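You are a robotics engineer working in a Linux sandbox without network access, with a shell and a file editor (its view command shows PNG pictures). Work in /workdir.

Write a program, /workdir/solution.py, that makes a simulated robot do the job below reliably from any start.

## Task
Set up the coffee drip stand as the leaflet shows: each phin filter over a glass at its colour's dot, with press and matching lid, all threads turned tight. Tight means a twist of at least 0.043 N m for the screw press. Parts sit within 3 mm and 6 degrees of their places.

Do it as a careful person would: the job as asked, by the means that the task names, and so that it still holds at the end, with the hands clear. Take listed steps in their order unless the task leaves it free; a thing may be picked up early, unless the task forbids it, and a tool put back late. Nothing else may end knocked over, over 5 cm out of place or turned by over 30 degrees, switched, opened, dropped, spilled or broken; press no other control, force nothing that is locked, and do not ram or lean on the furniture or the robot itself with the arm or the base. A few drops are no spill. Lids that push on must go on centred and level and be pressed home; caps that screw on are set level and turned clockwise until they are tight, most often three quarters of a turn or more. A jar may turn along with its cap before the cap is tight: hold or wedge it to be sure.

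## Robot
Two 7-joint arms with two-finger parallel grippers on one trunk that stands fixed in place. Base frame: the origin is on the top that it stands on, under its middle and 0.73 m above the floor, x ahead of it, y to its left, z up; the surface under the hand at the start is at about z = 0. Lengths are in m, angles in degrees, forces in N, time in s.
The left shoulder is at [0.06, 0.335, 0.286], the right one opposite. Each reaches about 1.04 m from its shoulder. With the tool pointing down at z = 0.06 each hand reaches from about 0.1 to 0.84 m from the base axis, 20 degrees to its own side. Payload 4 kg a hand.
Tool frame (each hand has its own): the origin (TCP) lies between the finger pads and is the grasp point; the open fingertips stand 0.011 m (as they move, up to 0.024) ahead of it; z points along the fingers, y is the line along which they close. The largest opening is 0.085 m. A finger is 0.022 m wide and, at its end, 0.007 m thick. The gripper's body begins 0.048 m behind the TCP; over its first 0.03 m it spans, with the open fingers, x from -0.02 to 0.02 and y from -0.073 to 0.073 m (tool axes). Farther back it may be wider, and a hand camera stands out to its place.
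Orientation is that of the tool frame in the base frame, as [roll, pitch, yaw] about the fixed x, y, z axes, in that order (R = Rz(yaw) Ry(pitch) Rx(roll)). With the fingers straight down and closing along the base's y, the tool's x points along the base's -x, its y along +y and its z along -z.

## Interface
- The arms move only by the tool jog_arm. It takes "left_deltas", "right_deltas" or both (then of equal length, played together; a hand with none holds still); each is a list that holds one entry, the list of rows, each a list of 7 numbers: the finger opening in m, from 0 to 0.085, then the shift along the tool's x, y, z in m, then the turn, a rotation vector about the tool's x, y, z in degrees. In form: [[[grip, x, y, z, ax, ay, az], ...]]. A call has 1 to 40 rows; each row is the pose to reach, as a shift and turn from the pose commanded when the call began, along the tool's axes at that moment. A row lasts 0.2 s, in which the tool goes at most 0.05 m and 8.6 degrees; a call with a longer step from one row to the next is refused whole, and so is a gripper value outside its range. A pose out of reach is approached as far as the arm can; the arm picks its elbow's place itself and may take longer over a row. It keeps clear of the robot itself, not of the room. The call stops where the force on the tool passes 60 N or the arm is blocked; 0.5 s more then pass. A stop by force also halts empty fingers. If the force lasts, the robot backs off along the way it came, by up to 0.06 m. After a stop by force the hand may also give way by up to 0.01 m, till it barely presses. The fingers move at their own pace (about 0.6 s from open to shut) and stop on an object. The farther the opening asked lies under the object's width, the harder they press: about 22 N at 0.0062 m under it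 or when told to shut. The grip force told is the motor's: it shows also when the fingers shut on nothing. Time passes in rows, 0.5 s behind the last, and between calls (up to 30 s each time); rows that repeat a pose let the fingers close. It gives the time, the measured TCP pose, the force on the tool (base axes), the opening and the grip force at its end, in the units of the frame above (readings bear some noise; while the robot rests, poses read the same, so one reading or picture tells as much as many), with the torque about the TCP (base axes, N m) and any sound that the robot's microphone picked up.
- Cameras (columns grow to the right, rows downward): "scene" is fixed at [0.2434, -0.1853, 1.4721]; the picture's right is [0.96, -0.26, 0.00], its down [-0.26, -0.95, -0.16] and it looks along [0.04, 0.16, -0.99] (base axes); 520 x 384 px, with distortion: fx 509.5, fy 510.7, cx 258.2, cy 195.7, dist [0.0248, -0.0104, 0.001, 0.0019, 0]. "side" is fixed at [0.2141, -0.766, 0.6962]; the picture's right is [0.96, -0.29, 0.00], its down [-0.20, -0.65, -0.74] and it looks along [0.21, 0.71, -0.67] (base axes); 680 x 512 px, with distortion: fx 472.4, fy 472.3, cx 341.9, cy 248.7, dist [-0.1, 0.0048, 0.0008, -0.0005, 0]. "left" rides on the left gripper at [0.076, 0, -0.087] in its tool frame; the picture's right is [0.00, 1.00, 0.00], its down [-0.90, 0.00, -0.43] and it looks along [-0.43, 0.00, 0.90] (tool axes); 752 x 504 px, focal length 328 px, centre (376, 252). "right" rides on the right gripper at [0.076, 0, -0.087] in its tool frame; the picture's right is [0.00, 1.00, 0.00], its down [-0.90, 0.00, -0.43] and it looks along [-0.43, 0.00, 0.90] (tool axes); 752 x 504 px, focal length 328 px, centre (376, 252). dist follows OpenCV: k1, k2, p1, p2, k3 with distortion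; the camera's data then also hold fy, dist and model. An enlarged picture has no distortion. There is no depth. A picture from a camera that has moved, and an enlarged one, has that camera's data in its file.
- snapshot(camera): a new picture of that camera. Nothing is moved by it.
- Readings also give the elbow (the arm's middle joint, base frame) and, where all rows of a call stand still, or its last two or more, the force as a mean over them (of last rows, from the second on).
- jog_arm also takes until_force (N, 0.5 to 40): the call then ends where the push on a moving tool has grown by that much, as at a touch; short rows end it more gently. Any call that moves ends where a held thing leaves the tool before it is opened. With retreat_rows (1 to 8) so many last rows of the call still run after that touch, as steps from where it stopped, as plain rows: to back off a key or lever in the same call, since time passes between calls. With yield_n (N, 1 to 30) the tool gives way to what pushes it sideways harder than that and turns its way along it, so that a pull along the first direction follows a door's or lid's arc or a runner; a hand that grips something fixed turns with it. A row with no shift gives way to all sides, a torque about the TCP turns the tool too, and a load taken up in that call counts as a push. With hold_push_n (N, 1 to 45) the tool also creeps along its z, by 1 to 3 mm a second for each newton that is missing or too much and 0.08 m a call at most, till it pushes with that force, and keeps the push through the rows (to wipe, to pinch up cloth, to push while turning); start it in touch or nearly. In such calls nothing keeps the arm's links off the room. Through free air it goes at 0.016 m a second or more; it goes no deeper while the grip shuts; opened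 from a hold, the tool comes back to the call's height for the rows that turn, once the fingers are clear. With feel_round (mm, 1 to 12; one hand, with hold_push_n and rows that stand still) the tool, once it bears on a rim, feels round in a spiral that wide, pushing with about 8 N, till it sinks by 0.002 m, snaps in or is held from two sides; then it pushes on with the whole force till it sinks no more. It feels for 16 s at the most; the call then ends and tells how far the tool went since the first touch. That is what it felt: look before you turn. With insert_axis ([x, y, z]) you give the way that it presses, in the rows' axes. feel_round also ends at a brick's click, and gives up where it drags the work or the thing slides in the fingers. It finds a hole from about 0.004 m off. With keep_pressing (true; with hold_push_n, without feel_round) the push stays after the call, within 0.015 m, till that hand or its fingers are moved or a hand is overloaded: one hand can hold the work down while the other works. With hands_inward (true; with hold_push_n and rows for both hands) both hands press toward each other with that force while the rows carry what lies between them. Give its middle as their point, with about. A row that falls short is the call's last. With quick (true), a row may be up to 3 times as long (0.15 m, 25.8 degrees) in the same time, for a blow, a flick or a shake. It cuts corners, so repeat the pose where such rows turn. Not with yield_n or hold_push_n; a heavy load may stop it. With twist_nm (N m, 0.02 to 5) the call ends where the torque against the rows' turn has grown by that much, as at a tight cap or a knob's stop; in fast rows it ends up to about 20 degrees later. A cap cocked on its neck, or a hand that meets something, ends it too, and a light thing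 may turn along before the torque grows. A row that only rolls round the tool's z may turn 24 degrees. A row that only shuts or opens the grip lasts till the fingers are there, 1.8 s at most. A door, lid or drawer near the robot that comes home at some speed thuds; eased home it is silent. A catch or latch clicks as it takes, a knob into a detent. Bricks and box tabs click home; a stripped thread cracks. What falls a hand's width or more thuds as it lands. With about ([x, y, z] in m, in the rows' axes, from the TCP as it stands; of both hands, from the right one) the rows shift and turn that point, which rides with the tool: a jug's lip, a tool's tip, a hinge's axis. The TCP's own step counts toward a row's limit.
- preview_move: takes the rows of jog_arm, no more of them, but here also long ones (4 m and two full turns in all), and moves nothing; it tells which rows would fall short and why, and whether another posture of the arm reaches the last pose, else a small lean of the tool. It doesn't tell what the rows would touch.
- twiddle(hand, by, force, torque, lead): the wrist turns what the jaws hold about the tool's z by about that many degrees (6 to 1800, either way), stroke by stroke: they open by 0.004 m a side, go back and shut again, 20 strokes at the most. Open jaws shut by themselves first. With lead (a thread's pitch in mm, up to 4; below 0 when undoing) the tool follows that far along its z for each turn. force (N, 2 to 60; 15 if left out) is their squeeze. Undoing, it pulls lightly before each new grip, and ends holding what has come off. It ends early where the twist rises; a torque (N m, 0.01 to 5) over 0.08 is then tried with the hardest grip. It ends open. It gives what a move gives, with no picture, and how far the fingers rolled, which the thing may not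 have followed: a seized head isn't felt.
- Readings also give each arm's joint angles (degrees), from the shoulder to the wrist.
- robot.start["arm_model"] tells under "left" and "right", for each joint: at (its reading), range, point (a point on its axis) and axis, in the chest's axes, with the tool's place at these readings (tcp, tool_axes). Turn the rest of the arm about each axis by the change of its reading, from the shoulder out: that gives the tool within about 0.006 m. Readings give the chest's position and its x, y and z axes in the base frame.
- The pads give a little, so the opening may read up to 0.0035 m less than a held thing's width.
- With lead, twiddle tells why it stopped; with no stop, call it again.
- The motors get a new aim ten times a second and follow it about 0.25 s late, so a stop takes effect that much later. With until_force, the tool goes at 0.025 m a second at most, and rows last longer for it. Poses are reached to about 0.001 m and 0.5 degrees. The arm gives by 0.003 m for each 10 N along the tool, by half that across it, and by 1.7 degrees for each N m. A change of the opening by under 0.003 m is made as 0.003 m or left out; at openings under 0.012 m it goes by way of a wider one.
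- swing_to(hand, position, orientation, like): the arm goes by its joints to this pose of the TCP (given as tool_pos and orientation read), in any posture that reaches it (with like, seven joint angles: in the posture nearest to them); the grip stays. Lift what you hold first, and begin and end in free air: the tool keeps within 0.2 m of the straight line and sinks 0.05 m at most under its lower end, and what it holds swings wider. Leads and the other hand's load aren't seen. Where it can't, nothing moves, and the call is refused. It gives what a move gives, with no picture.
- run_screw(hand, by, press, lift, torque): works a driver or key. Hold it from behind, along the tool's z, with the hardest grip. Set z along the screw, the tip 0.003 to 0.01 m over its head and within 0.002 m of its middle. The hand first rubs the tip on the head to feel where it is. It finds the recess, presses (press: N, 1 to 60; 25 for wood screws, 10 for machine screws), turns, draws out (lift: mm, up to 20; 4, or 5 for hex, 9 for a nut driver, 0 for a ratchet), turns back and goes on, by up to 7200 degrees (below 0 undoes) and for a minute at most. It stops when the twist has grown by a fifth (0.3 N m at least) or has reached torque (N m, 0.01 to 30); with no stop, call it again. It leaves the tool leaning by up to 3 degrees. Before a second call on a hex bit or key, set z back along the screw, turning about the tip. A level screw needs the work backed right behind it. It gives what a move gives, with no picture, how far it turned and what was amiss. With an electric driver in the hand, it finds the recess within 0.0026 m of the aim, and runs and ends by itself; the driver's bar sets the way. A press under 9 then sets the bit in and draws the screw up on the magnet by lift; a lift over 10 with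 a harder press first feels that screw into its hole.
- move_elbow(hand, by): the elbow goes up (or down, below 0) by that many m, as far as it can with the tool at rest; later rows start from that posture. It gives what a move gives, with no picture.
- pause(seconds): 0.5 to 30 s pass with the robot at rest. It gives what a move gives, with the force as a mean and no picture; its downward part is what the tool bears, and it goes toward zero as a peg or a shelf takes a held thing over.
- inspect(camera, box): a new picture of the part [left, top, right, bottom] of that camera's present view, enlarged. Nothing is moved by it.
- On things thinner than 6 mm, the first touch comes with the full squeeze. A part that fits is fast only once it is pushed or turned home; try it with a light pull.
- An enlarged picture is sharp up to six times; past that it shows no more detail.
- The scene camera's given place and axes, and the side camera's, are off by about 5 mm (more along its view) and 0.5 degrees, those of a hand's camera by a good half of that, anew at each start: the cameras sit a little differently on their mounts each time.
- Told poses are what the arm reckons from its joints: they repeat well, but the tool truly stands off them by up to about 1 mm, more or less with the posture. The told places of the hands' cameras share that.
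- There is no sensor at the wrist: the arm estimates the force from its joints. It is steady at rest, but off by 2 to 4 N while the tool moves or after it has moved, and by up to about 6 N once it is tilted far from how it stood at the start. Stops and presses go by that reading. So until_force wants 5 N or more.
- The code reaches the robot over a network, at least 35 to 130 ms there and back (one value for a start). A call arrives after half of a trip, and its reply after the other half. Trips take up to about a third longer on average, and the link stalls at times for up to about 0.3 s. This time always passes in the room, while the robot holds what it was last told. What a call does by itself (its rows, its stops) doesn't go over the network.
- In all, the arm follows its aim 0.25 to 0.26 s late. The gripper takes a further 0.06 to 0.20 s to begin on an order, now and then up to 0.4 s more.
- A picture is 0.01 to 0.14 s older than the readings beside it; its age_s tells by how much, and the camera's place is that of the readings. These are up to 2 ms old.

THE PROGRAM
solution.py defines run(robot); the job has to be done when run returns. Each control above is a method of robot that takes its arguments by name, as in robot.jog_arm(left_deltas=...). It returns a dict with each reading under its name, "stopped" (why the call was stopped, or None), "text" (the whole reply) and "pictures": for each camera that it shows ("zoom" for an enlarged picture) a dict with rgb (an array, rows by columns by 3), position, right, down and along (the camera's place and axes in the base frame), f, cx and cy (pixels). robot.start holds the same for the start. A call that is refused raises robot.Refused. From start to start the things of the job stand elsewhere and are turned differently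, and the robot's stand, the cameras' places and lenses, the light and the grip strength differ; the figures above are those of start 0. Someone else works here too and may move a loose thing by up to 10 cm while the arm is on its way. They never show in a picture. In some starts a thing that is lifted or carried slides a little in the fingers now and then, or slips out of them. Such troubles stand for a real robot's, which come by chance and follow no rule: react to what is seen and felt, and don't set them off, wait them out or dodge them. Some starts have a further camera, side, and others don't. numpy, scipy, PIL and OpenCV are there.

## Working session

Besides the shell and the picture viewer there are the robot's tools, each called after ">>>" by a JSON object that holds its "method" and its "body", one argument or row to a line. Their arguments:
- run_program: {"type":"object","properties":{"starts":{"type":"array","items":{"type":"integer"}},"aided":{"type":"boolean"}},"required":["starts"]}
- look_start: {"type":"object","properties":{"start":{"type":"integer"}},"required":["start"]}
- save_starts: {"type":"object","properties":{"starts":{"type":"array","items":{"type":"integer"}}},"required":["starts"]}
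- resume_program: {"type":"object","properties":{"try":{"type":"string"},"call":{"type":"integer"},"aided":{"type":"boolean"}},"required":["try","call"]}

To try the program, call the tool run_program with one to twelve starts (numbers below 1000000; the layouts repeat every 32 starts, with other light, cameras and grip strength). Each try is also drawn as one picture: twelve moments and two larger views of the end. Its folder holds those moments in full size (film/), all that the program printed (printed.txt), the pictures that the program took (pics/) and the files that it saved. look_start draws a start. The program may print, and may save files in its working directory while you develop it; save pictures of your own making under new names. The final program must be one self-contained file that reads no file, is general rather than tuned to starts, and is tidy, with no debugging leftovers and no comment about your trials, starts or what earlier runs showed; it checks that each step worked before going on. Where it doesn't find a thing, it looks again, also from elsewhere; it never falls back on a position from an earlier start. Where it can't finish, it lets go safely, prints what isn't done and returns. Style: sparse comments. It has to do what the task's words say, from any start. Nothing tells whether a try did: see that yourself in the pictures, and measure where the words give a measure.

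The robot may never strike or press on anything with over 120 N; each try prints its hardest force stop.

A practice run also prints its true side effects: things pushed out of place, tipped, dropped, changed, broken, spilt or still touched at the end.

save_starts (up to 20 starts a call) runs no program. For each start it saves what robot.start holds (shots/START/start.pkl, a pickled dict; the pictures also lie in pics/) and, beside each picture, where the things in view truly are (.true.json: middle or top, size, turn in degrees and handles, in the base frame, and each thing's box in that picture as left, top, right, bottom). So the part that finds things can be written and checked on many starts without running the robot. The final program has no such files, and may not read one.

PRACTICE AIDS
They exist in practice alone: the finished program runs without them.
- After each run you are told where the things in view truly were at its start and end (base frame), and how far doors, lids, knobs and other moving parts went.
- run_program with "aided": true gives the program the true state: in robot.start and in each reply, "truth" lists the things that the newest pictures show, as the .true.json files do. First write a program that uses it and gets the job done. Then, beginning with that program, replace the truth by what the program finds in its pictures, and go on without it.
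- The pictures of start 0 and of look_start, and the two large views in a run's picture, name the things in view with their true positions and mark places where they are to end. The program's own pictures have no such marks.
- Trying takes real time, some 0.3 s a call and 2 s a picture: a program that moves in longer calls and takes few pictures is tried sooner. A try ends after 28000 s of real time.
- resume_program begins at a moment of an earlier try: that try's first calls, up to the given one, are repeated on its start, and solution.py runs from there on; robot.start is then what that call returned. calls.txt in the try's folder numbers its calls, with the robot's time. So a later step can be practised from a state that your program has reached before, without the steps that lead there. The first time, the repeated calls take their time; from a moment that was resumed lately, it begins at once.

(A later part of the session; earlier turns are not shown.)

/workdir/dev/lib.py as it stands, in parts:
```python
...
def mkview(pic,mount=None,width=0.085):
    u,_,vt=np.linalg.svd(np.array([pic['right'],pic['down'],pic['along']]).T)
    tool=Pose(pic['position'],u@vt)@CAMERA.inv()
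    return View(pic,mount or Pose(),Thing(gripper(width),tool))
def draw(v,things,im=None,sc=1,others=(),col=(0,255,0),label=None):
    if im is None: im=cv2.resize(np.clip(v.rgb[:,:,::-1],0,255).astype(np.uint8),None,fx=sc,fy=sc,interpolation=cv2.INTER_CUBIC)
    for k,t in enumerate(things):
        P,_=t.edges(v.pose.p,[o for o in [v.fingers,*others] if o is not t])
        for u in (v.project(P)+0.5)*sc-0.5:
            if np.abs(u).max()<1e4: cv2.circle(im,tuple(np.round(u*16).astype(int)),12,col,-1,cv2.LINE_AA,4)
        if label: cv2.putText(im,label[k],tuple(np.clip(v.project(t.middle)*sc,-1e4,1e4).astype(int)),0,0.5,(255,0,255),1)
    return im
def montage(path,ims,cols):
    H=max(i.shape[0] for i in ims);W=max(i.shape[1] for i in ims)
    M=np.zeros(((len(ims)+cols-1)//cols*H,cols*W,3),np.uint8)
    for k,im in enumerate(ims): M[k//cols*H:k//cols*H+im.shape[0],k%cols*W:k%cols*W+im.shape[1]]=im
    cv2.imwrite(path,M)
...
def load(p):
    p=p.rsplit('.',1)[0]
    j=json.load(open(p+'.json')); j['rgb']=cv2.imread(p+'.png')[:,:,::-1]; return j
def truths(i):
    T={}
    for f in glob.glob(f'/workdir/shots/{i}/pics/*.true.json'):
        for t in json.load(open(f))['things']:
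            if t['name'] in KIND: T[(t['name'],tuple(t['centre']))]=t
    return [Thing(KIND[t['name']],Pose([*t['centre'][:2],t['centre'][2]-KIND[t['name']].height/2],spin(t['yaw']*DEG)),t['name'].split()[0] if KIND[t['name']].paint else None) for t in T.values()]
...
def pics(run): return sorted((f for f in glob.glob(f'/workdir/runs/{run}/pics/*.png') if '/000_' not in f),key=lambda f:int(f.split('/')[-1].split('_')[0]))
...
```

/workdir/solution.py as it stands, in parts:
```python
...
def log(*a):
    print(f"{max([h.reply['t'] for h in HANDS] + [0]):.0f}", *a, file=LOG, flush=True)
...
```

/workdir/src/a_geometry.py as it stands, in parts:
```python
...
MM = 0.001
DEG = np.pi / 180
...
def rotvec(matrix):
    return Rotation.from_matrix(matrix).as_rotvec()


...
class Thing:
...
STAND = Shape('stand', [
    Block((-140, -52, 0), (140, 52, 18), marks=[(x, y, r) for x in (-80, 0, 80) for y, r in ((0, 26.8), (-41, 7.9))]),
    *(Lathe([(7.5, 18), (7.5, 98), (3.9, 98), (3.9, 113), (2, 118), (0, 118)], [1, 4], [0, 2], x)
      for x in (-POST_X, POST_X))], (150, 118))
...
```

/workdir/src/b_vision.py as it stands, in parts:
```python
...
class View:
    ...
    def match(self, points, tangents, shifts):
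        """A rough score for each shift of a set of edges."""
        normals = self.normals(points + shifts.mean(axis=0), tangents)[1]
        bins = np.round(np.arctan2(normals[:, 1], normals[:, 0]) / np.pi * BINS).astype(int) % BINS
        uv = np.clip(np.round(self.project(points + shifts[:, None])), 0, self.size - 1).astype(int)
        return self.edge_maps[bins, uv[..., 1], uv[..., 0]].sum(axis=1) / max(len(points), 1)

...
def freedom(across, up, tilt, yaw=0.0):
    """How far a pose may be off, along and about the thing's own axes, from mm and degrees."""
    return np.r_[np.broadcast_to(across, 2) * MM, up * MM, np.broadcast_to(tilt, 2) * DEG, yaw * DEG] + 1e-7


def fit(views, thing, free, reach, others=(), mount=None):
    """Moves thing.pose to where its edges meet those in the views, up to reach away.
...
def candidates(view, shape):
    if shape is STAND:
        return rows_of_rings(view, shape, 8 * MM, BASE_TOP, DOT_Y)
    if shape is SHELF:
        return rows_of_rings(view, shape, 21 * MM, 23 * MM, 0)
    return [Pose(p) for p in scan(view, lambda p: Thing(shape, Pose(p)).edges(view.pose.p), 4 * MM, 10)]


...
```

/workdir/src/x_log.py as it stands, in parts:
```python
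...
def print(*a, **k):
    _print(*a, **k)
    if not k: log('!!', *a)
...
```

```bash
cd /workdir; cat src/d_job.py
```

```text
FIXTURES = [Thing(Shape('robot', [Lathe([(0, 0), (55, 0), (55, top), (0, top)], [1], [])]), Pose((x, y, 0)))
            for x, y, top in ((*MAST, 900), (0.06, 0.335, 350), (0.06, -0.335, 350))]
TRAY_TOP, CLEAR = 6.5 * MM, 15 * MM
# How high over its support's foot each part comes to rest, and how deep it goes in on the way, in mm.
SEATS = {GLASS: (13.3, 5), SHELF: (98, 20), PHIN: (2, 8), PRESS: (29, 33), LID: (56.5, 12)}
# The press's height at its stop; a stroke's turn, the press's descent in it and the push (N) that goes with it.
SCREWED_HOME, STROKE, SINK, PUSH = 24 * MM, 280 * DEG, 0.62 * MM, 8
SEEN = 0.52


class Slot:
    """A place for a part: on the thing in another slot, x along it."""

    def __init__(self, shape, colour=None, base=None, x=0.0):
        self.shape, self.colour, self.base, self.x = shape, colour, base, x
        self.thing, self.done = None, False

    def __str__(self):
        return f'{self.shape.name} at the {self.colour} dot' if self.colour else self.shape.name

    def takes(self, thing):
        return thing.shape is self.shape and thing.colour in (None, self.colour)

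    @property
    def pose(self):
        return self.base.thing.pose @ Pose((self.x, 0, SEATS[self.shape][0] * MM))

    def holds(self, thing):
        """Whether the thing has gone into its place; a press may be screwed down."""
        off = self.pose.inv() @ thing.pose
        x, y, z = off.p / MM
        level = off.tilt < (4 if self.shape.round else 1.8) * DEG and (self.shape.round or abs(off.R[1, 0]) < 0.03)
        return level and np.hypot(x, y) < 3 and (-9 if self.shape is PRESS else -4.5) < z < 3


class Job:
    def __init__(self, robot):
        self.hands = self.left, self.right = Hand(robot, 'left'), Hand(robot, 'right')
        self.things, self.root, self.slots = [], Slot(STAND), []
        self.origin = self.doubt = None

    @property
    def stand(self):
        return self.root.thing

    def others(self, *things):
        return [t for t in self.things if t not in things]

    def loose(self):
        return self.others(self.stand, *(slot.thing for slot in self.slots))

    def use(self, hand):
        (self.left if hand is self.right else self.right).park()
        return hand

    def level(self, hand):
        """The height at which the hand and its load clear everything."""
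        hang = hand.pose.p[2] - hand.load.pose.p[2] if hand.load else 0.03
        return max([STAND.height] + [t.pose.p[2] + t.shape.height for t in self.others(hand.load)]) + 0.04 + hang

    def travel(self, hand, goal):
        """Up, across and down, with a long load kept away from the robot."""
        level, out = self.level(hand), 0.16 + (hand.load.shape.radius if hand.load else 0)
        high = [end.raised(max(level - end.p[2], 0)) for end in (hand.pose, goal)]
        wide = [Pose((max(end.p[0], out), *end.p[1:]), end.R) for end in high]
        way = [hand.pose, high[0], *wide, high[1], goal]
        hand.move(*(b for a, b in zip(way, way[1:-1]) if np.linalg.norm(b.p - a.p) > 3 * MM), goal)

    # Looking

    def overview(self, hand, x, y):
        """Two pictures of the place, taken crosswise from above."""
        views = []
        self.use(hand)
        for yaw, ahead in ((np.pi, 0.04), (np.pi / 2, 0.0)):
            poses = [Pose((x + ahead, y, 0.31), pointing_down(way * yaw)) for way in (1, -1)]
            self.travel(hand, min(poses, key=lambda pose: abs(hand.roll(pose))))
            views.append(hand.look())
        return views

    def find_stand(self):
        for hand, x, y in ((self.left, 0.29, 0.1), (self.right, 0.3, 0.03), (self.left, 0.3, 0.22),
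                           (self.left, 0.42, 0.1), (self.right, 0.33, -0.15)):
            found = detect(self.overview(hand, x, y), STAND)
            log('stand', [(t.quality, t.pose.p) for t in found])  #D
            if found:
                return found[0]
        raise Trouble('the stand was not found')

    def calibrate(self, hand):
        """Finds how the camera sits on the hand, from pictures of the stand."""
        x, y, _ = self.stand.pose.p
        views = []
        self.use(hand)
        for shift, z, roll in ((0.07, 0.28, 90), (-0.07, 0.28, 90), (0, 0.18, 90), (0, 0.18, -90), (0, 0.3, -90)):
            pose = hand.upright((max(x, 0.27) + shift, min(y, 0.14), z), roll * DEG)
            self.travel(hand, pose)
            views.append(hand.look())
        for count in range(1, len(views) + 1):
            fit(views[:count], self.stand, freedom(3, 0.3, 0, 2), 12 * MM, mount=hand.mount)
        fit(views, self.stand, freedom(3, 0, 0, 2), 2 * MM, mount=hand.mount)
        worst = min(fit([view], Thing(STAND, self.stand.pose), freedom(0.5, 0.5, 0, 0.2), 2 * MM) for view in views)
        log('calibrate', hand.name, worst, hand.mount.p / MM, rotvec(hand.mount.R) / DEG, self.stand.pose.p / MM)  #D
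        if worst < SEEN:
            raise Trouble('the pictures of the stand do not agree')
        return views

    def read_dots(self, views):
        dots = {}
        for x in (-PITCH, 0, PITCH):
            points = self.stand.pose.to_world(ring(4 * MM, BASE_TOP, x, DOT_Y)[:, :3])
            names = [view.colour(points) for view in views]
            dots[max(HUES, key=names.count)] = x
        if len(dots) < 3:
            raise Trouble('the colours of the dots are unclear')
        return dots

    def prepare(self):
        """Finds the stand, checks the cameras on it and lists the leaflet's steps."""
        self.things = [self.find_stand()]
        self.root.thing = self.things[0]
        for hand in self.hands:
            hand.mount = Pose()
        views = self.calibrate(self.left)
        self.survey(self.left, 0.35, 0.35)
        dots = self.read_dots(views + self.calibrate(self.right))
        self.survey(self.right, 0.33, -0.28)
        shelf = Slot(SHELF, None, self.root)
        phins = [Slot(PHIN, colour, shelf, x) for colour, x in dots.items()]
        self.slots = [Slot(GLASS, colour, self.root, x) for colour, x in dots.items()] + [shelf] + phins
        self.slots += [Slot(shape, phin.colour, phin) for shape in (PRESS, LID) for phin in phins]

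    def survey(self, hand, x, y):
        """Finds the loose things round a place anew."""
        views = self.overview(hand, x, y)
        self.things = self.others(*(t for t in self.loose() if all(view.shows(t.middle[None])[0] for view in views)))
        for shape in (SHELF, PHIN, LID, GLASS, PRESS):
            if not self.slots or any(slot.shape is shape and not slot.thing for slot in self.slots):
                for thing in detect(views, shape, self.things):
                    twins = [t for t in self.loose() if t.shape is shape and t.colour == thing.colour]
                    if shape not in (GLASS, PRESS):
                        self.things = self.others(*twins)
                    self.things.append(thing)
        log('survey', hand.name, x, y, [f'{t} {t.quality:.2f} {(t.pose.p / MM).astype(int)} {t.pose.tilt / DEG:.0f}' for t in self.loose()])  #D

    def lose(self, thing, why):
        """Forgets where a thing is, so that it is looked for again round there."""
        self.things, self.doubt = self.others(thing), thing.middle
        return Trouble(why)

    def find(self, slot):
        """A loose thing for the slot, looked for from more and more places."""
        if self.doubt is not None:
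            x, y, _ = self.doubt
            self.doubt = None
            self.survey(self.left if y > 0 else self.right, np.clip(x, 0.26, 0.46), np.clip(y, -0.45, 0.47))
        hands = self.hands if slot.shape.paint else self.hands[::-1]
        places = [(hand, x, hand.side * y) for x, y in ((0.34, 0.31), (0.33, 0.12), (0.47, 0.22), (0.24, 0.2), (0.34, 0.47))
                  for hand in hands]
        while True:
            fitting = [thing for thing in self.loose() if slot.takes(thing)]
            if fitting:
                return max(fitting, key=lambda thing: thing.quality)
            if not places:
                raise Trouble(f'no {slot} was found')
            self.survey(*places.pop(0))

    def refit(self, view, thing, free, reach, guesses=()):
        """Corrects a thing's pose from a picture, if that shows it. Other guesses are tried unless it fits well."""
        best = Thing(thing.shape, thing.pose)
        for pose in (thing.pose, *guesses):
            trial = Thing(thing.shape, pose)
            trial.quality = fit([view], trial, free, reach, self.others(thing))
            best = max(best, trial, key=lambda t: t.quality)
            if best.quality > 0.7:
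                break
        dump(view, thing, self.others(thing), free, reach, best)  #D
        if best.quality > SEEN:
            thing.pose = best.pose
        return best.quality > SEEN

    def refit_support(self, view, slot, across):
        return self.refit(view, slot.base.thing, freedom(across, 0, 0, 0 if slot.shape.round else 0.1), 2 * across * MM)

    def refit_load(self, view, hand):
        """Finds how the load sits in the fingers, where it may have slid."""
        load = hand.load
        free = freedom((3, 0.7), 3, (0.7, 4), 0 if load.shape.round else 0.7)
        slid = [load.pose.raised(slide * MM) for slide in (-6, 6, -12, 12, -18, -24, -30)]
        if not self.refit(view, load, free, 6 * MM, slid):
            raise Trouble(f'the {load} has shifted in the fingers')
        hand.held = hand.pose.inv() @ load.pose

    # Planning

    def room(self, pose, opening, *ignored):
        """How far the hand at a pose stays from everything else."""
        points = pose.to_world(np.vstack([WRIST] + [block.skin() for block in gripper(opening).solids]))
        if points[:, 2].min() < TRAY_TOP:
            return -1
        near = [t for t in self.others(*ignored) + FIXTURES if np.linalg.norm((t.middle - pose.p)[:2]) < t.shape.radius + 0.25]
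        return min([t.gap(points).min() for t in near] + [CLEAR])

    def best_turn(self, hand, pose, grasp, thing, opening):
        """The cost of the best way to turn a grasp about a thing at a pose, and the turn."""
        best = np.inf, None
        for angle in np.arange(0, 360, 15 if thing.shape.round else 180) * DEG:
            tool = pose @ Pose(R=spin(angle)) @ grasp
            if hand.reaches(tool) and hand.reaches(tool.raised(0.08)):
                room = self.room(tool, opening, thing)
                cost = (hand.roll(tool) / 2) ** 2 + 4 * (1 - room / CLEAR) ** 2
                if room > 2 * MM and cost < best[0]:
                    best = cost, Pose(R=spin(angle))
        return best

    def plan(self, thing, goal):
        """A hand and a grasp that take the thing to the goal, with the grasp's turn at both ends."""
        shape, options = thing.shape, []
        for lean in np.array((0, 8, 15, 22, 30)) * DEG:
            R = pointing_down(0, lean)
            tips = UP * (shape.tips + (0.011 * np.sin(lean) if shape in (LID, SHELF) else 0))
            depth = min((shape.height - shape.tips) / 2, 0.015)
            grasp = Pose(tips + UP * depth - R[:, 2] * (fingertip(shape.width) - depth), R)
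            for hand in self.hands:
                pick, first = self.best_turn(hand, thing.pose, grasp, thing, shape.width + 0.024)
                place, last = self.best_turn(hand, goal, grasp, thing, shape.width + 0.012) if first else (0, None)
                if last:
                    far = 5 * (hand.side * thing.pose.p[1] < -0.05)
                    options.append((pick + place + far + 6 * lean, hand, grasp, first, last))
        if not options:
            raise Trouble(f'no grasp takes the {thing} to its place')
        log('plan', thing, sorted(f'{o[0]:.1f} {o[1].name} {Pose(R=o[2].R @ FLIP).tilt / DEG:.0f}' for o in options)[:2])  #D
        return min(options, key=lambda option: option[0])[1:]

    # Acting

    def pick(self, hand, thing, grasp):
        shape = thing.shape
        hand.grip = shape.width + 0.024
        above = shape.height - shape.tips + CLEAR
        self.travel(hand, (thing.pose @ grasp).raised(above + 0.03))
        free = freedom(3, 2, 1) if shape.round else freedom(4, 3, (3, 2), 2)
        if not self.refit(hand.look(thing), thing, free, 6 * MM):
            raise self.lose(thing, f'the {thing} is no longer there')
        goal = thing.pose @ grasp
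        hand.settle(goal.raised(above))
        if hand.feel(goal, 5 * MM) and hand.pose.p[2] > goal.p[2] + 3 * MM:
            raise self.lose(thing, f'something is in the way of the grasp on the {thing}')
        if not self.refit(hand.look(thing), thing, free / 2, 4 * MM):
            raise self.lose(thing, f'the {thing} is not between the fingers')
        hand.set_grip(0)
        log('  shut', hand.opening, (hand.pose.p - goal.p) / MM, hand.joints / DEG)  #D
        if abs(hand.opening + MM - shape.width) > 4 * MM:
            raise self.lose(thing, f'the grasp on the {thing} missed')
        hand.load, hand.held, self.origin = thing, hand.pose.inv() @ thing.pose, thing.pose

    def release(self, hand):
        shape = hand.load.shape
        hand.load = None
        hand.set_grip(shape.width + 0.012)
        hand.move(hand.pose.raised(shape.height - shape.tips + 0.03))

    def place(self, hand, slot, turned):
        thing, entry = hand.load, SEATS[slot.shape][1] * MM

        def seated():
            return slot.pose @ turned @ hand.held.inv()

        # The load hides its place, so the first look is from beside it, or with the shelf held across the stand.
        if thing.shape.round:
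            (x, y, _), R = seated().to_world((-0.04, 0, 0)), seated().R
        else:
            (x, y, _), R = seated().p, spin(-np.copysign(np.pi / 2, hand.roll(seated()))) @ seated().R
        self.travel(hand, Pose((max(x, 0.02 + 2 * thing.shape.radius), y, self.level(hand)), R))
        view = hand.look()
        self.refit_load(view, hand)
        if not self.refit_support(view, slot, 3):
            raise Trouble(f'the {slot.base.thing} is not where it was')
        self.travel(hand, Pose((*seated().p[:2], hand.pose.p[2]), seated().R))
        for _ in range(3):
            hover = seated().raised(entry + CLEAR)
            if hand.feel(hover, 5 * MM, 10):
                hand.move(hand.pose.raised(CLEAR))
            view = hand.look(thing, slot.base.thing) if thing.shape.round else hand.look()
            self.refit_load(view, hand)
            self.refit_support(view, slot, 1.5)
            goal = seated()
            hand.settle(goal.raised(entry + 4 * MM))
            touched = hand.feel(goal.raised(-8 * MM), 1.5 * MM, 6)
            log('  down', touched, (hand.pose.p - goal.p) / MM, hand.force, hand.joints / DEG)  #D
            if touched and hand.pose.p[2] < goal.p[2] + 3 * MM:
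                return self.release(hand)
            hand.rise(goal.p[2] + entry + CLEAR)
        raise Trouble(f'the {thing} does not go into its place')

    def check(self, hand, slot, thing):
        """Looks whether the thing sits in the slot."""
        view = hand.look(thing)
        self.refit_support(view, slot, 1)
        seen = self.refit(view, thing, freedom(2, 1.5, 2, 0 if thing.shape.round else 1), 4 * MM)
        log('  sits', (slot.pose.inv() @ thing.pose).p / MM, thing.pose.tilt / DEG)  #D
        if not seen:
            raise self.lose(thing, f'the {thing} is not in its place')
        if not slot.holds(thing):
            raise Trouble(f'the {thing} does not sit right')

    def fill(self, slot):
        thing = self.find(slot)
        hand, grasp, first, last = self.plan(thing, slot.pose)
        thing.pose = thing.pose @ first
        self.pick(self.use(hand), thing, grasp)
        self.place(hand, slot, last)
        self.check(hand, slot, thing)
        if slot.shape is SHELF:
            thing.pose = Pose(thing.pose.p, self.stand.pose.R)
        thing.pose = Pose((*thing.pose.p[:2], slot.pose.p[2]), turn(swing(thing.pose.axis, UP)) @ thing.pose.R)
        slot.thing = thing

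    def stroke(self, hand, start, depth):
        """Turns the knob clockwise, pushing down by depth so that the phin holds against the twist. Returns the push."""
        off, turns = hand.pose.inv() @ start, np.arange(13) / 12
        poses = [off, off] + [off @ Pose((0, 0, depth + t * SINK), spin(t * STROKE)) for t in turns]
        rows = [np.r_[0, pose.p, 0, 0, max(k - 2, 0) / 12 * STROKE / DEG] for k, pose in enumerate(poses)]
        rows[0][0] = hand.grip
        stopped = hand.play(rows)
        push, width = hand.force[2], hand.opening
        stopped = stopped or hand.play([(0, 0, 0, -depth, 0, 0, 0)] + [(hand.grip, 0, 0, -depth, 0, 0, -t * STROKE / DEG) for t in turns])
        log('  stroke', round(depth / MM, 1), push, width, hand.force, hand.joints / DEG, (start.inv() @ hand.pose).p / MM, rotvec((start.inv() @ hand.pose).R) / DEG)  #D
        if stopped or abs(width + MM - PRESS.width) > 4 * MM:
            raise Trouble(f'the turning failed: {stopped or "the knob is not between the fingers"}')
        return push - hand.force[2]

    def screw(self, slot):
        """Runs the press down to its stop, then turns on so that the phin is dragged round with it."""
        press, phin = slot.thing, slot.base.thing
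        knob, depth = PRESS.tips + fingertip(PRESS.width), 4.5 * MM
        hand = self.use(max(self.hands, key=lambda h: min(h.margin(Pose(press.pose.p + knob * UP, FLIP)), 0.04) - 0.01 * h.parked))
        hand.grip = PRESS.width + 0.009
        for _ in range(5):
            self.travel(hand, hand.upright(press.pose.p + (knob + 0.03) * UP, STROKE / 2))
            view = hand.look(press, phin)
            if not self.refit_support(view, slot, 1.5):
                raise Trouble(f'the {phin} is not where it was')
            press.pose = phin.pose @ Pose((0, 0, phin.pose.to_local(press.pose.p)[2]))
            if not self.refit(view, press, freedom(0.3, 2, 1), 4 * MM):
                raise Trouble('the press is not to be seen in its phin')
            left = phin.pose.to_local(press.pose.p)[2] - SCREWED_HOME
            log('screw', hand.name, left / MM)  #D
            home, pushes = left < 0.9 * MM, []
            for k in range(3 if home else int(np.ceil(left / SINK))):
                press.pose = phin.pose @ Pose((0, 0, SCREWED_HOME + max(left - k * SINK, 0)))
                start = hand.upright(press.pose.p + knob * UP, STROKE / 2)
                if k % 4 == 0:
                    hand.settle(start)
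                pushes.append(self.stroke(hand, start, depth))
                depth = np.clip(depth + (PUSH - pushes[-1]) * 0.2 * MM, 3 * MM, 6.5 * MM)
            if home and max(pushes[1:]) > 0.7 * PUSH:
                return hand.move(hand.pose.raised(0.04))
        raise Trouble(f'the press in the {phin} does not get tight')

    def recover(self):
        """Puts back what a hand still holds and gets the fingers clear."""
        for hand in self.hands:
            if hand.parked:
                continue
            try:
                hand.set_grip(hand.grip)
                if hand.load:
                    goal = self.origin @ hand.held.inv()
                    self.travel(hand, goal.raised(0.04))
                    hand.feel(goal.raised(-0.02), 1.5 * MM, 6)
                    self.release(hand)
            except Trouble as trouble:
                print(f'While recovering: {trouble}.')
                if hand.load:
                    self.lose(hand.load, trouble)
                hand.load = None
            hand.set_grip(hand.opening + 0.012)
            hand.rise(0.25)

    def run(self):
        failures = 0
        while failures < 4:
            slot = next((slot for slot in self.slots if not slot.done), None)
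            try:
                if not self.slots:
                    self.prepare()
                elif not slot:
                    return
                else:
                    log('=====', slot)  #D
                    if not slot.thing:
                        self.fill(slot)
                    if slot.shape is PRESS:
                        self.screw(slot)
                    slot.done = True
                failures = 0
            except Trouble as trouble:
                print(f'Trouble with the {slot or "stand"}: {trouble}.')
                failures += 1
                self.recover()


def run(robot):
    job = Job(robot)
    HANDS[:] = job.hands  #D
    for hand in job.hands:
        hand.park()
    job.run()
    for hand in job.hands:
        hand.park()
    undone = [str(slot) for slot in job.slots if not slot.done] if job.slots else ['everything']
    print(f'Not done: {", ".join(undone)}.' if undone else 'The drip stand is set up.')
```

```bash
cd /workdir; cat dev/lib.py; cat dev/show.py; cat dev/build.py; cat src/x_log.py; cat src/z_noscrew.py; cat dev/ed.py; ls runs | tail -30; nproc
```

```text
import sys,json,pickle,time
exec(open('/workdir/src/a_geometry.py').read()+open('/workdir/src/b_vision.py').read())
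def mkview(pic,mount=None,width=0.085):
    u,_,vt=np.linalg.svd(np.array([pic['right'],pic['down'],pic['along']]).T)
    tool=Pose(pic['position'],u@vt)@CAMERA.inv()
    return View(pic,mount or Pose(),Thing(gripper(width),tool))
def draw(v,things,im=None,sc=1,others=(),col=(0,255,0),label=None):
    if im is None: im=cv2.resize(np.clip(v.rgb[:,:,::-1],0,255).astype(np.uint8),None,fx=sc,fy=sc,interpolation=cv2.INTER_CUBIC)
    for k,t in enumerate(things):
        P,_=t.edges(v.pose.p,[o for o in [v.fingers,*others] if o is not t])
        for u in (v.project(P)+0.5)*sc-0.5:
            if np.abs(u).max()<1e4: cv2.circle(im,tuple(np.round(u*16).astype(int)),12,col,-1,cv2.LINE_AA,4)
        if label: cv2.putText(im,label[k],tuple(np.clip(v.project(t.middle)*sc,-1e4,1e4).astype(int)),0,0.5,(255,0,255),1)
    return im
def montage(path,ims,cols):
    H=max(i.shape[0] for i in ims);W=max(i.shape[1] for i in ims)
    M=np.zeros(((len(ims)+cols-1)//cols*H,cols*W,3),np.uint8)
    for k,im in enumerate(ims): M[k//cols*H:k//cols*H+im.shape[0],k%cols*W:k%cols*W+im.shape[1]]=im
    cv2.imwrite(path,M)
import glob
KIND={'drip stand':STAND,'filter shelf':SHELF,'drip glass':GLASS,'screw press':PRESS}
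for c in HUES: KIND[c+' phin']=PHIN;KIND[c+' phin lid']=LID
def load(p):
    p=p.rsplit('.',1)[0]
    j=json.load(open(p+'.json')); j['rgb']=cv2.imread(p+'.png')[:,:,::-1]; return j
def truths(i):
    T={}
    for f in glob.glob(f'/workdir/shots/{i}/pics/*.true.json'):
        for t in json.load(open(f))['things']:
            if t['name'] in KIND: T[(t['name'],tuple(t['centre']))]=t
    return [Thing(KIND[t['name']],Pose([*t['centre'][:2],t['centre'][2]-KIND[t['name']].height/2],spin(t['yaw']*DEG)),t['name'].split()[0] if KIND[t['name']].paint else None) for t in T.values()]
np.set_printoptions(precision=2, suppress=True, linewidth=200)
SH={s.name:s for s in (STAND,SHELF,GLASS,PHIN,PRESS,LID)}
def unflat(f): return Thing(SH[f[0]],Pose(f[2],f[3]),f[1])
def pics(run): return sorted((f for f in glob.glob(f'/workdir/runs/{run}/pics/*.png') if '/000_' not in f),key=lambda f:int(f.split('/')[-1].split('_')[0]))
def fits(run):
    out=[];f=open(f'/workdir/runs/{run}/fits.pkl','rb');P=pics(run)
    while True:
        try: d=pickle.load(f)
        except EOFError: break
        d['file']=P[d['n']-1]; out.append(d)
    return out
def fview(d):
    v=View(load(d['file']),Pose(),Thing(gripper(d['opening']),Pose(*d['tool']))); v.pose=Pose(*d['cam']); return v
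from lib import *
# show.py run n... : overlays of the fits made in those pictures (green: result, red: start)
F=fits(sys.argv[1]); ims=[]
for n in map(int,sys.argv[2:]):
    ds=[d for d in F if d['n']==n]
    if not ds: ims.append(cv2.imread(pics(sys.argv[1])[n-1])); continue
    v=fview(ds[0]); im=None
    for d in ds: im=draw(v,[unflat(d['best'])],im,others=[unflat(o) for o in d['others']],label=[f"{n} {d['q']:.2f}"])
    ims.append(im)
montage('/workdir/v/a.png',ims,2)
import sys,re
# build.py [final] : concatenates the sources; 'final' strips the debug lines
src=''.join(open(f'/workdir/src/{n}.py').read() for n in('a_geometry','b_vision','c_hand','d_job'))
if 'final' in sys.argv: src=''.join(l for l in src.splitlines(True) if not l.rstrip().endswith('#D'))
else:
    src+=open('/workdir/src/x_log.py').read().replace('_print = print','import builtins; _print = builtins.print')
    for a in sys.argv[1:]: src+=open(f'/workdir/src/{a}.py').read()
open('/workdir/solution.py','w').write(src)
compile(src,'s','exec')


np.set_printoptions(precision=2, suppress=True, linewidth=200)
COUNT, HANDS, LOG = [0], [], open('log.txt', 'w')
def log(*a):
    print(f"{max([h.reply['t'] for h in HANDS] + [0]):.0f}", *a, file=LOG, flush=True)
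_print = print
def print(*a, **k):
    _print(*a, **k)
    if not k: log('!!', *a)
import pickle
DUMP = open('fits.pkl', 'wb')
def flat(t): return (t.shape.name, t.colour, t.pose.p, t.pose.R)
def dump(view, thing, others, free, reach, best):
    log('  refit', COUNT[0], thing, f'{best.quality:.2f}', (best.pose.p - thing.pose.p) / MM, rotvec(best.pose.R @ thing.pose.R.T) / DEG)
    pickle.dump(dict(n=COUNT[0], cam=(view.pose.p, view.pose.R), tool=(view.fingers.pose.p, view.fingers.pose.R), opening=2 * view.fingers.shape.solids[-1].low[1],
                     thing=flat(thing), best=flat(best), q=best.quality, others=[flat(t) for t in others], free=free, reach=reach), DUMP)
    DUMP.flush()
Job.screw = lambda self, slot: None
SEATS[LID] = (58.5, 12)
_holds = Slot.holds
Slot.holds = lambda self, thing: self.shape is LID or _holds(self, thing)
def sub(p,a,b):
    s=open(p).read(); assert s.count(a)==1,(p,a,s.count(a)); open(p,'w').write(s.replace(a,b))
def between(p,a,b,new):
    s=open(p).read(); i=s.index(a); j=s.index(b,i); open(p,'w').write(s[:i]+new+s[j:])
A,B,C,D=('/workdir/src/'+n+'.py' for n in('a_geometry','b_vision','c_hand','d_job'))
015_start10
015_start11
015_start12
015_start2
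015_start3
015_start4
015_start5
015_start6
015_start7
015_start8
015_start9
016_start0
016_start1
016_start10
017_start0
017_start1
017_start10
017_start18
018_start34
018_start35
018_start36
018_start37
018_start38
018_start39
018_start40
018_start41
018_start43
018_start44
018_start45
018_start46
2
```

```bash
cd /workdir; for s in 34 36 38 40 44; do echo "=== $s"; ls runs/018_start$s; cat runs/018_start$s/printed.txt | head -20; grep -E "calibrate|stand" runs/018_start$s/log.txt | head; done
```

```text
=== 34
calls.txt
film
film.png
fits.pkl
log.txt
pics
printed.txt
solution.py
Trouble with the press at the red dot: the press is not between the fingers.
Trouble with the lid at the red dot: the grasp on the red lid missed.
The drip stand is set up.
23 stand [(np.float32(0.91333866), array([0.27, 0.07, 0.01]))]
38 calibrate left 0.8825102 [ 0.87  0.57 -1.21] [ 0.19 -0.01 -0.2 ] [271.75  73.33   8.07]
73 calibrate right 0.9146001 [ 3.88  2.91 -7.54] [-0.11  0.48 -0.19] [272.26  73.95   8.02]
100   refit 19 stand 0.73 [ 0.4  -0.35 -0.  ] [-0.  0.  0.]
107   refit 20 stand 0.73 [ 0.15 -0.59  0.  ] [-0.  0. -0.]
114   refit 21 stand 0.62 [ 0.16  0.38 -0.  ] [-0.  0. -0.]
128   refit 24 stand 0.82 [-0.76  0.42  0.  ] [-0. -0.  0.]
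134   refit 25 stand 0.79 [ 0.31 -0.48 -0.  ] [-0.  0.  0.]
142   refit 26 stand 0.81 [-0.23  0.25  0.  ] [ 0. -0.  0.]
156   refit 29 stand 0.91 [-0.11  1.32 -0.  ] [-0. -0. -0.]
=== 36
calls.txt
film
film.png
fits.pkl
log.txt
pics
printed.txt
solution.py
Trouble with the shelf: the shelf does not go into its place.
Trouble with the shelf: the shelf does not go into its place.
Trouble with the shelf: the shelf does not go into its place.
Trouble with the shelf: the shelf does not go into its place.
Not done: shelf, phin at the gold dot, phin at the red dot, phin at the blue dot, press at the gold dot, press at the red dot, press at the blue dot, lid at the gold dot, lid at the red dot, lid at the blue dot.
22 stand []
34 stand [(np.float32(0.66063637), array([ 0.29,  0.09, -0.  ]))]
52 calibrate left 0.8470339 [-2.39 -1.39  5.26] [-0.05 -0.09 -0.02] [285.9   87.4   -0.69]
88 calibrate right 0.76576024 [1.84 0.18 7.07] [ 0.08 -0.11 -0.18] [286.43  87.13  -0.68]
115   refit 21 stand 0.77 [-0.11 -0.02  0.  ] [0. 0. 0.]
121   refit 22 stand 0.59 [ 0.59 -0.04 -0.  ] [0. 0. 0.]
129   refit 23 stand 0.50 [-0.21  0.42 -0.01] [ 0. -0.  0.]
143   refit 26 stand 0.75 [-0.67 -0.23  0.01] [0. 0. 0.]
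150   refit 27 stand 0.61 [ 0.56 -0.05 -0.  ] [ 0. -0. -0.]
158   refit 28 stand 0.58 [-0.14  0.01  0.  ] [ 0. -0.  0.]
=== 38
calls.txt
film
film.png
fits.pkl
log.txt
pics
printed.txt
solution.py
Trouble with the shelf: the stand is not where it was.
Trouble with the shelf: the stand is not where it was.
Trouble with the shelf: the stand is not where it was.
Trouble with the shelf: the stand is not where it was.
Not done: shelf, phin at the gold dot, phin at the red dot, phin at the blue dot, press at the gold dot, press at the red dot, press at the blue dot, lid at the gold dot, lid at the red dot, lid at the blue dot.
23 stand [(np.float32(0.797295), array([ 0.33,  0.15, -0.  ]))]
40 calibrate left 0.8062483 [-0.71  2.01  3.37] [0.2  0.04 0.14] [325.15 145.84  -2.08]
77 calibrate right 0.7481348 [1.46 2.18 4.04] [-0.09  0.35 -0.04] [326.06 145.89  -2.07]
106   refit 19 stand 0.59 [ 0.57 -0.37 -0.01] [-0.  0. -0.]
113   refit 20 stand 0.71 [-0.12 -0.27 -0.  ] [-0. -0. -0.]
119   refit 21 stand 0.62 [-0.22  0.04  0.  ] [ 0. -0. -0.]
134   refit 24 stand 0.73 [-0.27 -0.23 -0.  ] [-0. -0. -0.]
141   refit 25 stand 0.72 [ 0.15 -0.13 -0.  ] [ 0. -0. -0.]
151   refit 26 stand 0.65 [0.05 0.42 0.01] [ 0. -0. -0.]
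166   refit 29 stand 0.60 [-0.27  0.53  0.01] [-0. -0. -0.]
=== 40
calls.txt
film
film.png
fits.pkl
log.txt
pics
printed.txt
solution.py
Trouble with the lid at the gold dot: the gold lid slipped out of the fingers.
While recovering: the gold lid slipped out of the fingers.
Trouble with the lid at the gold dot: no lid at the gold dot was found.
Trouble with the lid at the gold dot: no lid at the gold dot was found.
Trouble with the lid at the gold dot: no lid at the gold dot was found.
Not done: lid at the gold dot, lid at the red dot, lid at the blue dot.
23 stand [(np.float32(0.8286488), array([ 0.27,  0.1 , -0.  ]))]
38 calibrate left 0.7824832 [ 0.4  -0.42  0.48] [-0.16  0.13 -0.05] [268.09  97.58  -1.42]
76 calibrate right 0.83843505 [-0.63 -1.15  1.7 ] [ 0.15 -0.35 -0.31] [267.19  96.89  -1.46]
103   refit 19 stand 0.72 [-0.27  0.74  0.  ] [ 0. -0.  0.]
110   refit 20 stand 0.76 [ 0.02 -0.22  0.  ] [-0. -0.  0.]
118   refit 21 stand 0.64 [ 0.1   0.05 -0.  ] [-0. -0.  0.]
132   refit 24 stand 0.74 [ 0.27 -0.36 -0.  ] [-0. -0. -0.]
139   refit 25 stand 0.75 [ 0.24  0.24 -0.  ] [ 0. -0.  0.]
144   refit 26 stand 0.74 [-0.17 -0.2   0.  ] [ 0. -0.  0.]
158   refit 29 stand 0.86 [-0.88  0.02  0.01] [ 0. -0. -0.]
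=== 44
calls.txt
film
film.png
fits.pkl
log.txt
pics
printed.txt
solution.py
Trouble with the stand: the stand was not found.
Trouble with the stand: the stand was not found.
Trouble with the stand: the stand was not found.
Trouble with the stand: the stand was not found.
Not done: everything.
23 stand []
34 stand []
45 stand []
52 stand []
63 stand []
63 !! Trouble with the stand: the stand was not found.
76 stand []
89 stand []
101 stand []
108 stand []
```

```bash
cd /workdir/dev; cat > t13.py <<'E'
from lib import *
run=sys.argv[1]; L=int(run.split('start')[1])%32
P=pics(run)
T=[t for t in truths(L) if t.shape is STAND][0]
print('true',T.pose.p,rotvec(T.pose.R)/DEG)
ims=[]
for k in range(0,int(sys.argv[2]),2):
    views=[mkview(load(p)) for p in P[k:k+2]]
    print(P[k:k+2])
    free=freedom(4,5,0.7,3)
    for view in views:
        for pose in candidates(view,STAND)[:3]:
            th=Thing(STAND,pose)
            q1=fit([view],th,free*[1,1,.1,1,1,1],8*MM)
            p1=th.pose.p.copy()
            q=fit(views,th,free,6*MM)
            print('  cand',(pose.p-T.pose.p)/MM,'q1 %.2f q %.2f'%(q1,q),(p1-T.pose.p)/MM,(th.pose.p-T.pose.p)/MM,rotvec(th.pose.R@T.pose.R.T)/DEG)
        th=Thing(STAND,T.pose);q=fit([view],th,free,8*MM);print(' from true',q,(th.pose.p-T.pose.p)/MM)
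        ims.append(draw(view,[th]))
montage('/workdir/v/a.png',ims[:4],2)
E
python3 t13.py 018_start44 4
```

```text
true [ 0.34  0.06 -0.  ] [  0.   0. 172.]
['/workdir/runs/018_start44/pics/008_left.png', '/workdir/runs/018_start44/pics/011_left.png']
  cand [-1.08  1.48  0.  ] q1 0.80 q 0.61 [-0.88  2.61  2.25] [0.19 1.67 3.97] [-0.25  0.51 -0.11]
  cand [-1.54  2.63  0.  ] q1 0.80 q 0.60 [-0.88  2.61  2.25] [0.19 1.67 4.  ] [-0.28  0.52 -0.12]
  cand [-1.72  2.67  0.  ] q1 0.80 q 0.61 [-0.88  2.61  2.25] [0.19 1.67 3.98] [-0.26  0.52 -0.11]
 from true 0.87654656 [-0.06  2.96  6.82]
  cand [ 1.92 -0.09  0.  ] q1 0.79 q 0.59 [2.07 1.   1.93] [0.82 1.69 4.96] [ 1.19  0.39 -0.32]
  cand [2.62 1.27 0.  ] q1 0.79 q 0.59 [2.07 1.01 1.92] [0.81 1.69 4.93] [ 1.19  0.4  -0.32]
  cand [2.68 1.25 0.  ] q1 0.79 q 0.59 [2.07 1.01 1.92] [0.82 1.68 4.94] [ 1.2   0.39 -0.32]
 from true 0.8684347 [1.47 0.41 6.5 ]
['/workdir/runs/018_start44/pics/016_right.png', '/workdir/runs/018_start44/pics/018_right.png']
  cand [-1.76 -2.1   0.  ] q1 0.90 q 0.54 [-1.11 -1.88  0.64] [-0.27 -0.93  1.4 ] [ 0.6  -0.22 -0.27]
  cand [-1.12 -3.46  0.  ] q1 0.90 q 0.54 [-1.11 -1.89  0.65] [-0.28 -0.94  1.39] [ 0.59 -0.21 -0.26]
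  cand [-2.58 -3.25  0.  ] q1 0.90 q 0.54 [-1.11 -1.89  0.66] [-0.29 -0.92  1.32] [ 0.6  -0.19 -0.26]
 from true 0.88697094 [-0.89 -2.    1.63]
  cand [3.16 0.04 0.  ] q1 0.90 q 0.54 [2.82 0.34 0.45] [ 2.28 -0.17  1.15] [-0.64  0.45 -0.12]
  cand [ 3.78 -1.33  0.  ] q1 0.90 q 0.54 [2.83 0.33 0.44] [ 2.27 -0.17  1.16] [-0.65  0.42 -0.1 ]
  cand [ 2.36 -1.12  0.  ] q1 0.90 q 0.54 [2.82 0.33 0.45] [ 2.28 -0.18  1.15] [-0.65  0.43 -0.11]
 from true 0.9002558 [2.76 0.38 0.92]
```

```bash
cd /workdir; for r in runs/01[5-8]_*; do echo "== $r: $(cat $r/printed.txt | sort | uniq -c | tr '\n' '|' | cut -c1-260)"; done
```

```text
== runs/015_start1:       1 [ 49.5  25.    0.3  78.   -0.1  77.  130.7] [0.37 0.04 0.29] [  23.    12.3   57.2   89.2  -10.4   84.2 -145.3] [0.41 0.47 0.35]|      1 left 0.35 0.33 0.31 90 [-11.5  -1.2 -11.  107.2  -0.3  74.   90.5]|      1 left 0.4 0.3 0.31 180 [ -6.    5.5 -11.9
== runs/015_start10:       1 [ 49.   38.    4.8  54.3  -3.   87.8 134.9] [0.45 0.09 0.3 ] [ -29.6   22.5   16.4   84.3   -6.5   74.2 -133.5] [0.41 0.63 0.28]|      1 left 0.35 0.33 0.31 90 [-15.9  -1.5 -15.  107.5  -0.6  73.6  91.1]|      1 left 0.4 0.3 0.31 180 [-10.1   5.9 -16.5
== runs/015_start11:       1 [ 52.5  24.2   4.8  69.5  -2.   86.4 132.2] [0.37 0.04 0.34] [ -10.7   28.3   30.3   79.5  -14.3   76.  -138.5] [0.49 0.57 0.27]|      1 left 0.35 0.33 0.31 90 [ -8.5  -1.6  -7.4 107.6  -0.5  73.7  91.1]|      1 left 0.4 0.3 0.31 180 [ -2.6   5.5  -8.3
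== runs/015_start12:       1 [ 17.7  25.9 -24.   81.7  10.6  74.7 137.7] [ 0.45 -0.07  0.27] [   3.3   16.6   30.4   88.6   -8.5   77.  -152. ] [0.46 0.47 0.31]|      1 left 0.35 0.33 0.31 90 [-17.2  -1.4 -16.2 107.4  -0.7  73.7  91.2]|      1 left 0.4 0.3 0.31 180 [-10.9   6.  -1
== runs/015_start2:       1 [ 50.1  21.9   4.1  76.7  -1.7  81.4 133.9] [0.38 0.02 0.32] [  -3.8   24.4   37.1   80.4  -14.7   80.1 -139. ] [0.47 0.55 0.3 ]|      1 left 0.35 0.33 0.31 90 [ -4.7  -1.7  -4.3 107.8  -0.2  73.6  90.3]|      1 left 0.4 0.3 0.31 180 [  0.6   5.6  -4.8
== runs/015_start3:       1 [ 48.7  23.2   1.1  79.5  -0.5  77.3 132.4] [0.38 0.02 0.29] [111.4 -33.3  80.7  98.6  32.9  87.9 146.1] [0.41 0.36 0.32]|      1 left 0.35 0.33 0.31 90 [ -9.1  -1.6  -8.3 107.7  -0.4  73.7  91. ]|      1 left 0.4 0.3 0.31 180 [-3.3  5.9 -9.3 99.8  1.3
== runs/015_start4:       1 [ 49.7  27.5  -0.9  81.3   0.4  71.3 129.3] [0.37 0.05 0.25] [   2.    27.8   44.9   77.4  -19.3   82.5 -138. ] [0.5  0.53 0.3 ]|      1 left 0.35 0.33 0.31 90 [ -3.1  -1.5  -2.5 107.5  -0.2  74.1  90.8]|      1 left 0.4 0.3 0.31 180 [  2.    5.1  -3.1
== runs/015_start5:       1 [ 47.9  22.9   0.   78.1   0.   78.9 132. ] [0.38 0.02 0.3 ] [   8.    23.1   46.5   80.2  -16.6   83.7 -142. ] [0.48 0.5  0.33]|      1 left 0.35 0.33 0.31 90 [ -1.3  -1.5  -0.8 107.6  -0.2  74.1  90.3]|      1 left 0.4 0.3 0.31 180 [  4.3   5.2  -1. 
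== runs/015_start6:       1 [ 46.2  20.5  -0.3  76.1   0.1  83.3 133.5] [0.38 0.   0.33] [  32.3   18.1   56.9  100.1  -16.    70.5 -151.2] [0.44 0.4  0.27]|      1 left 0.35 0.33 0.31 90 [-14.7  -1.3 -13.7 107.4  -0.6  73.9  91.3]|      1 left 0.4 0.3 0.31 180 [ -8.6   5.9 -15.2
== runs/015_start7:       1 [ 40.3  17.6  -4.1  84.    1.3  78.5 135.4] [ 0.38 -0.03  0.31] [   0.2   26.7   38.5   82.   -16.7   77.  -141. ] [0.49 0.52 0.28]|      1 left 0.35 0.33 0.31 90 [ -7.8  -1.6  -7.2 107.6  -0.2  73.9  90.4]|      1 left 0.4 0.3 0.31 180 [ -2.6   5.5  -
== runs/015_start8:       1 [ 50.9  23.6   3.7  77.7  -1.5  78.6 132.7] [0.38 0.03 0.3 ] [ -23.8   24.8   19.2   84.6   -8.4   72.  -136. ] [0.44 0.61 0.26]|      1 left 0.35 0.33 0.31 90 [-13.3  -1.3 -12.2 107.3  -0.8  74.   91.5]|      1 left 0.4 0.3 0.31 180 [ -7.5   5.5 -13.6
== runs/015_start9:       1 [ 42.5  19.4  -2.9  84.5   1.   76.  134.5] [ 0.38 -0.02  0.3 ] [  24.2   22.5   41.5   95.3  -15.8   68.2 -158.9] [0.49 0.37 0.25]|      1 left 0.35 0.33 0.31 90 [ -1.6  -1.9  -1.1 108.   -0.2  73.5  90.4]|      1 left 0.4 0.3 0.31 180 [  3.3   5.3  -
== runs/016_start0:       1 Not done: shelf, phin at the gold dot, phin at the red dot, phin at the blue dot, press at the gold dot, press at the red dot, press at the blue dot, lid at the gold dot, lid at the red dot, lid at the blue dot.|      4 Trouble with the shelf: the stan
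== runs/016_start1:       1 Not done: shelf, phin at the gold dot, phin at the red dot, phin at the blue dot, press at the gold dot, press at the red dot, press at the blue dot, lid at the gold dot, lid at the red dot, lid at the blue dot.|      4 Trouble with the shelf: the stan
== runs/016_start10:       1 Not done: press at the blue dot, lid at the gold dot, lid at the red dot, lid at the blue dot.|      1 Trouble with the press at the blue dot: the grasp on the press missed.|      3 Trouble with the press at the blue dot: the press is no longer there.|
== runs/017_start0:       1 The drip stand is set up.|
== runs/017_start1:       1 The drip stand is set up.|      1 Trouble with the press at the red dot: the press is no longer there.|      1 Trouble with the shelf: the shelf does not sit right.|
== runs/017_start10:       1 Not done: shelf, phin at the gold dot, phin at the red dot, phin at the blue dot, press at the gold dot, press at the red dot, press at the blue dot, lid at the gold dot, lid at the red dot, lid at the blue dot.|      1 Trouble with the glass at the bl
== runs/017_start18:       1 The drip stand is set up.|
== runs/018_start34:       1 The drip stand is set up.|      1 Trouble with the lid at the red dot: the grasp on the red lid missed.|      1 Trouble with the press at the red dot: the press is not between the fingers.|
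== runs/018_start35:       1 The drip stand is set up.|
== runs/018_start36:       1 Not done: shelf, phin at the gold dot, phin at the red dot, phin at the blue dot, press at the gold dot, press at the red dot, press at the blue dot, lid at the gold dot, lid at the red dot, lid at the blue dot.|      4 Trouble with the shelf: the shel
== runs/018_start37:       1 The drip stand is set up.|
== runs/018_start38:       1 Not done: shelf, phin at the gold dot, phin at the red dot, phin at the blue dot, press at the gold dot, press at the red dot, press at the blue dot, lid at the gold dot, lid at the red dot, lid at the blue dot.|      4 Trouble with the shelf: the stan
== runs/018_start39:       1 The drip stand is set up.|
== runs/018_start40:       1 Not done: lid at the gold dot, lid at the red dot, lid at the blue dot.|      3 Trouble with the lid at the gold dot: no lid at the gold dot was found.|      1 Trouble with the lid at the gold dot: the gold lid slipped out of the fingers.|      1 While
== runs/018_start41:       1 The drip stand is set up.|
== runs/018_start43:       1 The drip stand is set up.|
== runs/018_start44:       1 Not done: everything.|      4 Trouble with the stand: the stand was not found.|
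== runs/018_start45:       1 The drip stand is set up.|
== runs/018_start46:       1 The drip stand is set up.|
```

```bash
cd /workdir/dev; cat > t14.py <<'E'
from lib import *
import re
for r in sorted(glob.glob('/workdir/runs/01[5-8]_*')):
    cur=None;out=[]
    try: L=open(r+'/log.txt').read().splitlines()
    except: continue
    for l in L:
        m=re.match(r'(\d+)\s+refit (\d+) (.*?) (\d\.\d\d) \[(.*?)\] \[(.*?)\]',l)
        if m:
            d=np.array(m[5].split(),float);a=np.array(m[6].split(),float)
            if abs(d[2])>3.5 or np.linalg.norm(a)>5: out.append(f't{m[1]} n{m[2]} {m[3]} q{m[4]} {d} {a}')
        if 'STOP' in l: out.append(l[:150])
    print('==',r.split('/')[-1]); 
    for o in out[:12]: print('    ',o)
E
python3 t14.py
```

```text
== 016_start0
== 016_start1
     t182 n31 shelf q0.88 [ 0.38  1.16 -6.12] [-0.44  0.22 -0.03]
== 016_start10
     t210 n34 gold phin q0.71 [ -0.84   1.08 -11.02] [ 1.02  0.78 -0.  ]
== 017_start0
== 017_start1
== 017_start10
     t166 n30 glass q0.85 [-3.   -0.85  6.61] [ 0.07  0.03 -0.  ]
== 017_start18
     t222 n41 gold phin q0.90 [ -0.5   -0.02 -29.26] [0.18 0.35 0.  ]
== 018_start34
== 018_start35
     t159 n29 glass q0.85 [  0.74  -1.15 -25.72] [-1.58 -1.    0.  ]
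     t221 n38 gold phin q0.84 [1.09 0.26 4.01] [ 0.26 -0.97  0.  ]
== 018_start36
     t366 n54 shelf q0.95 [ 1.49 -1.01 -6.07] [-0.23  0.09  0.02]
== 018_start37
== 018_start38
== 018_start39
== 018_start40
     t132 n24 glass q0.86 [-0.15  0.46  3.85] [ 0.2  -0.15 -0.  ]
     t401 n70 gold lid q0.75 [ 0.5  -0.92 -6.52] [-0.38 -0.6   0.01]
     402 STOP stopped in row 3 (left hand): the held thing left the tool; the commanded pose is now the measured one 0.0 [0.29 0.17 0.27] None
== 018_start41
     t225 n38 gold phin q0.83 [ 0.51 -0.    3.61] [ 0.41 -0.83 -0.  ]
== 018_start43
== 018_start44
== 018_start45
     t371 n66 press q0.84 [ 1.15  1.39 -4.07] [ 0.16 -0.08  0.  ]
== 018_start46
```

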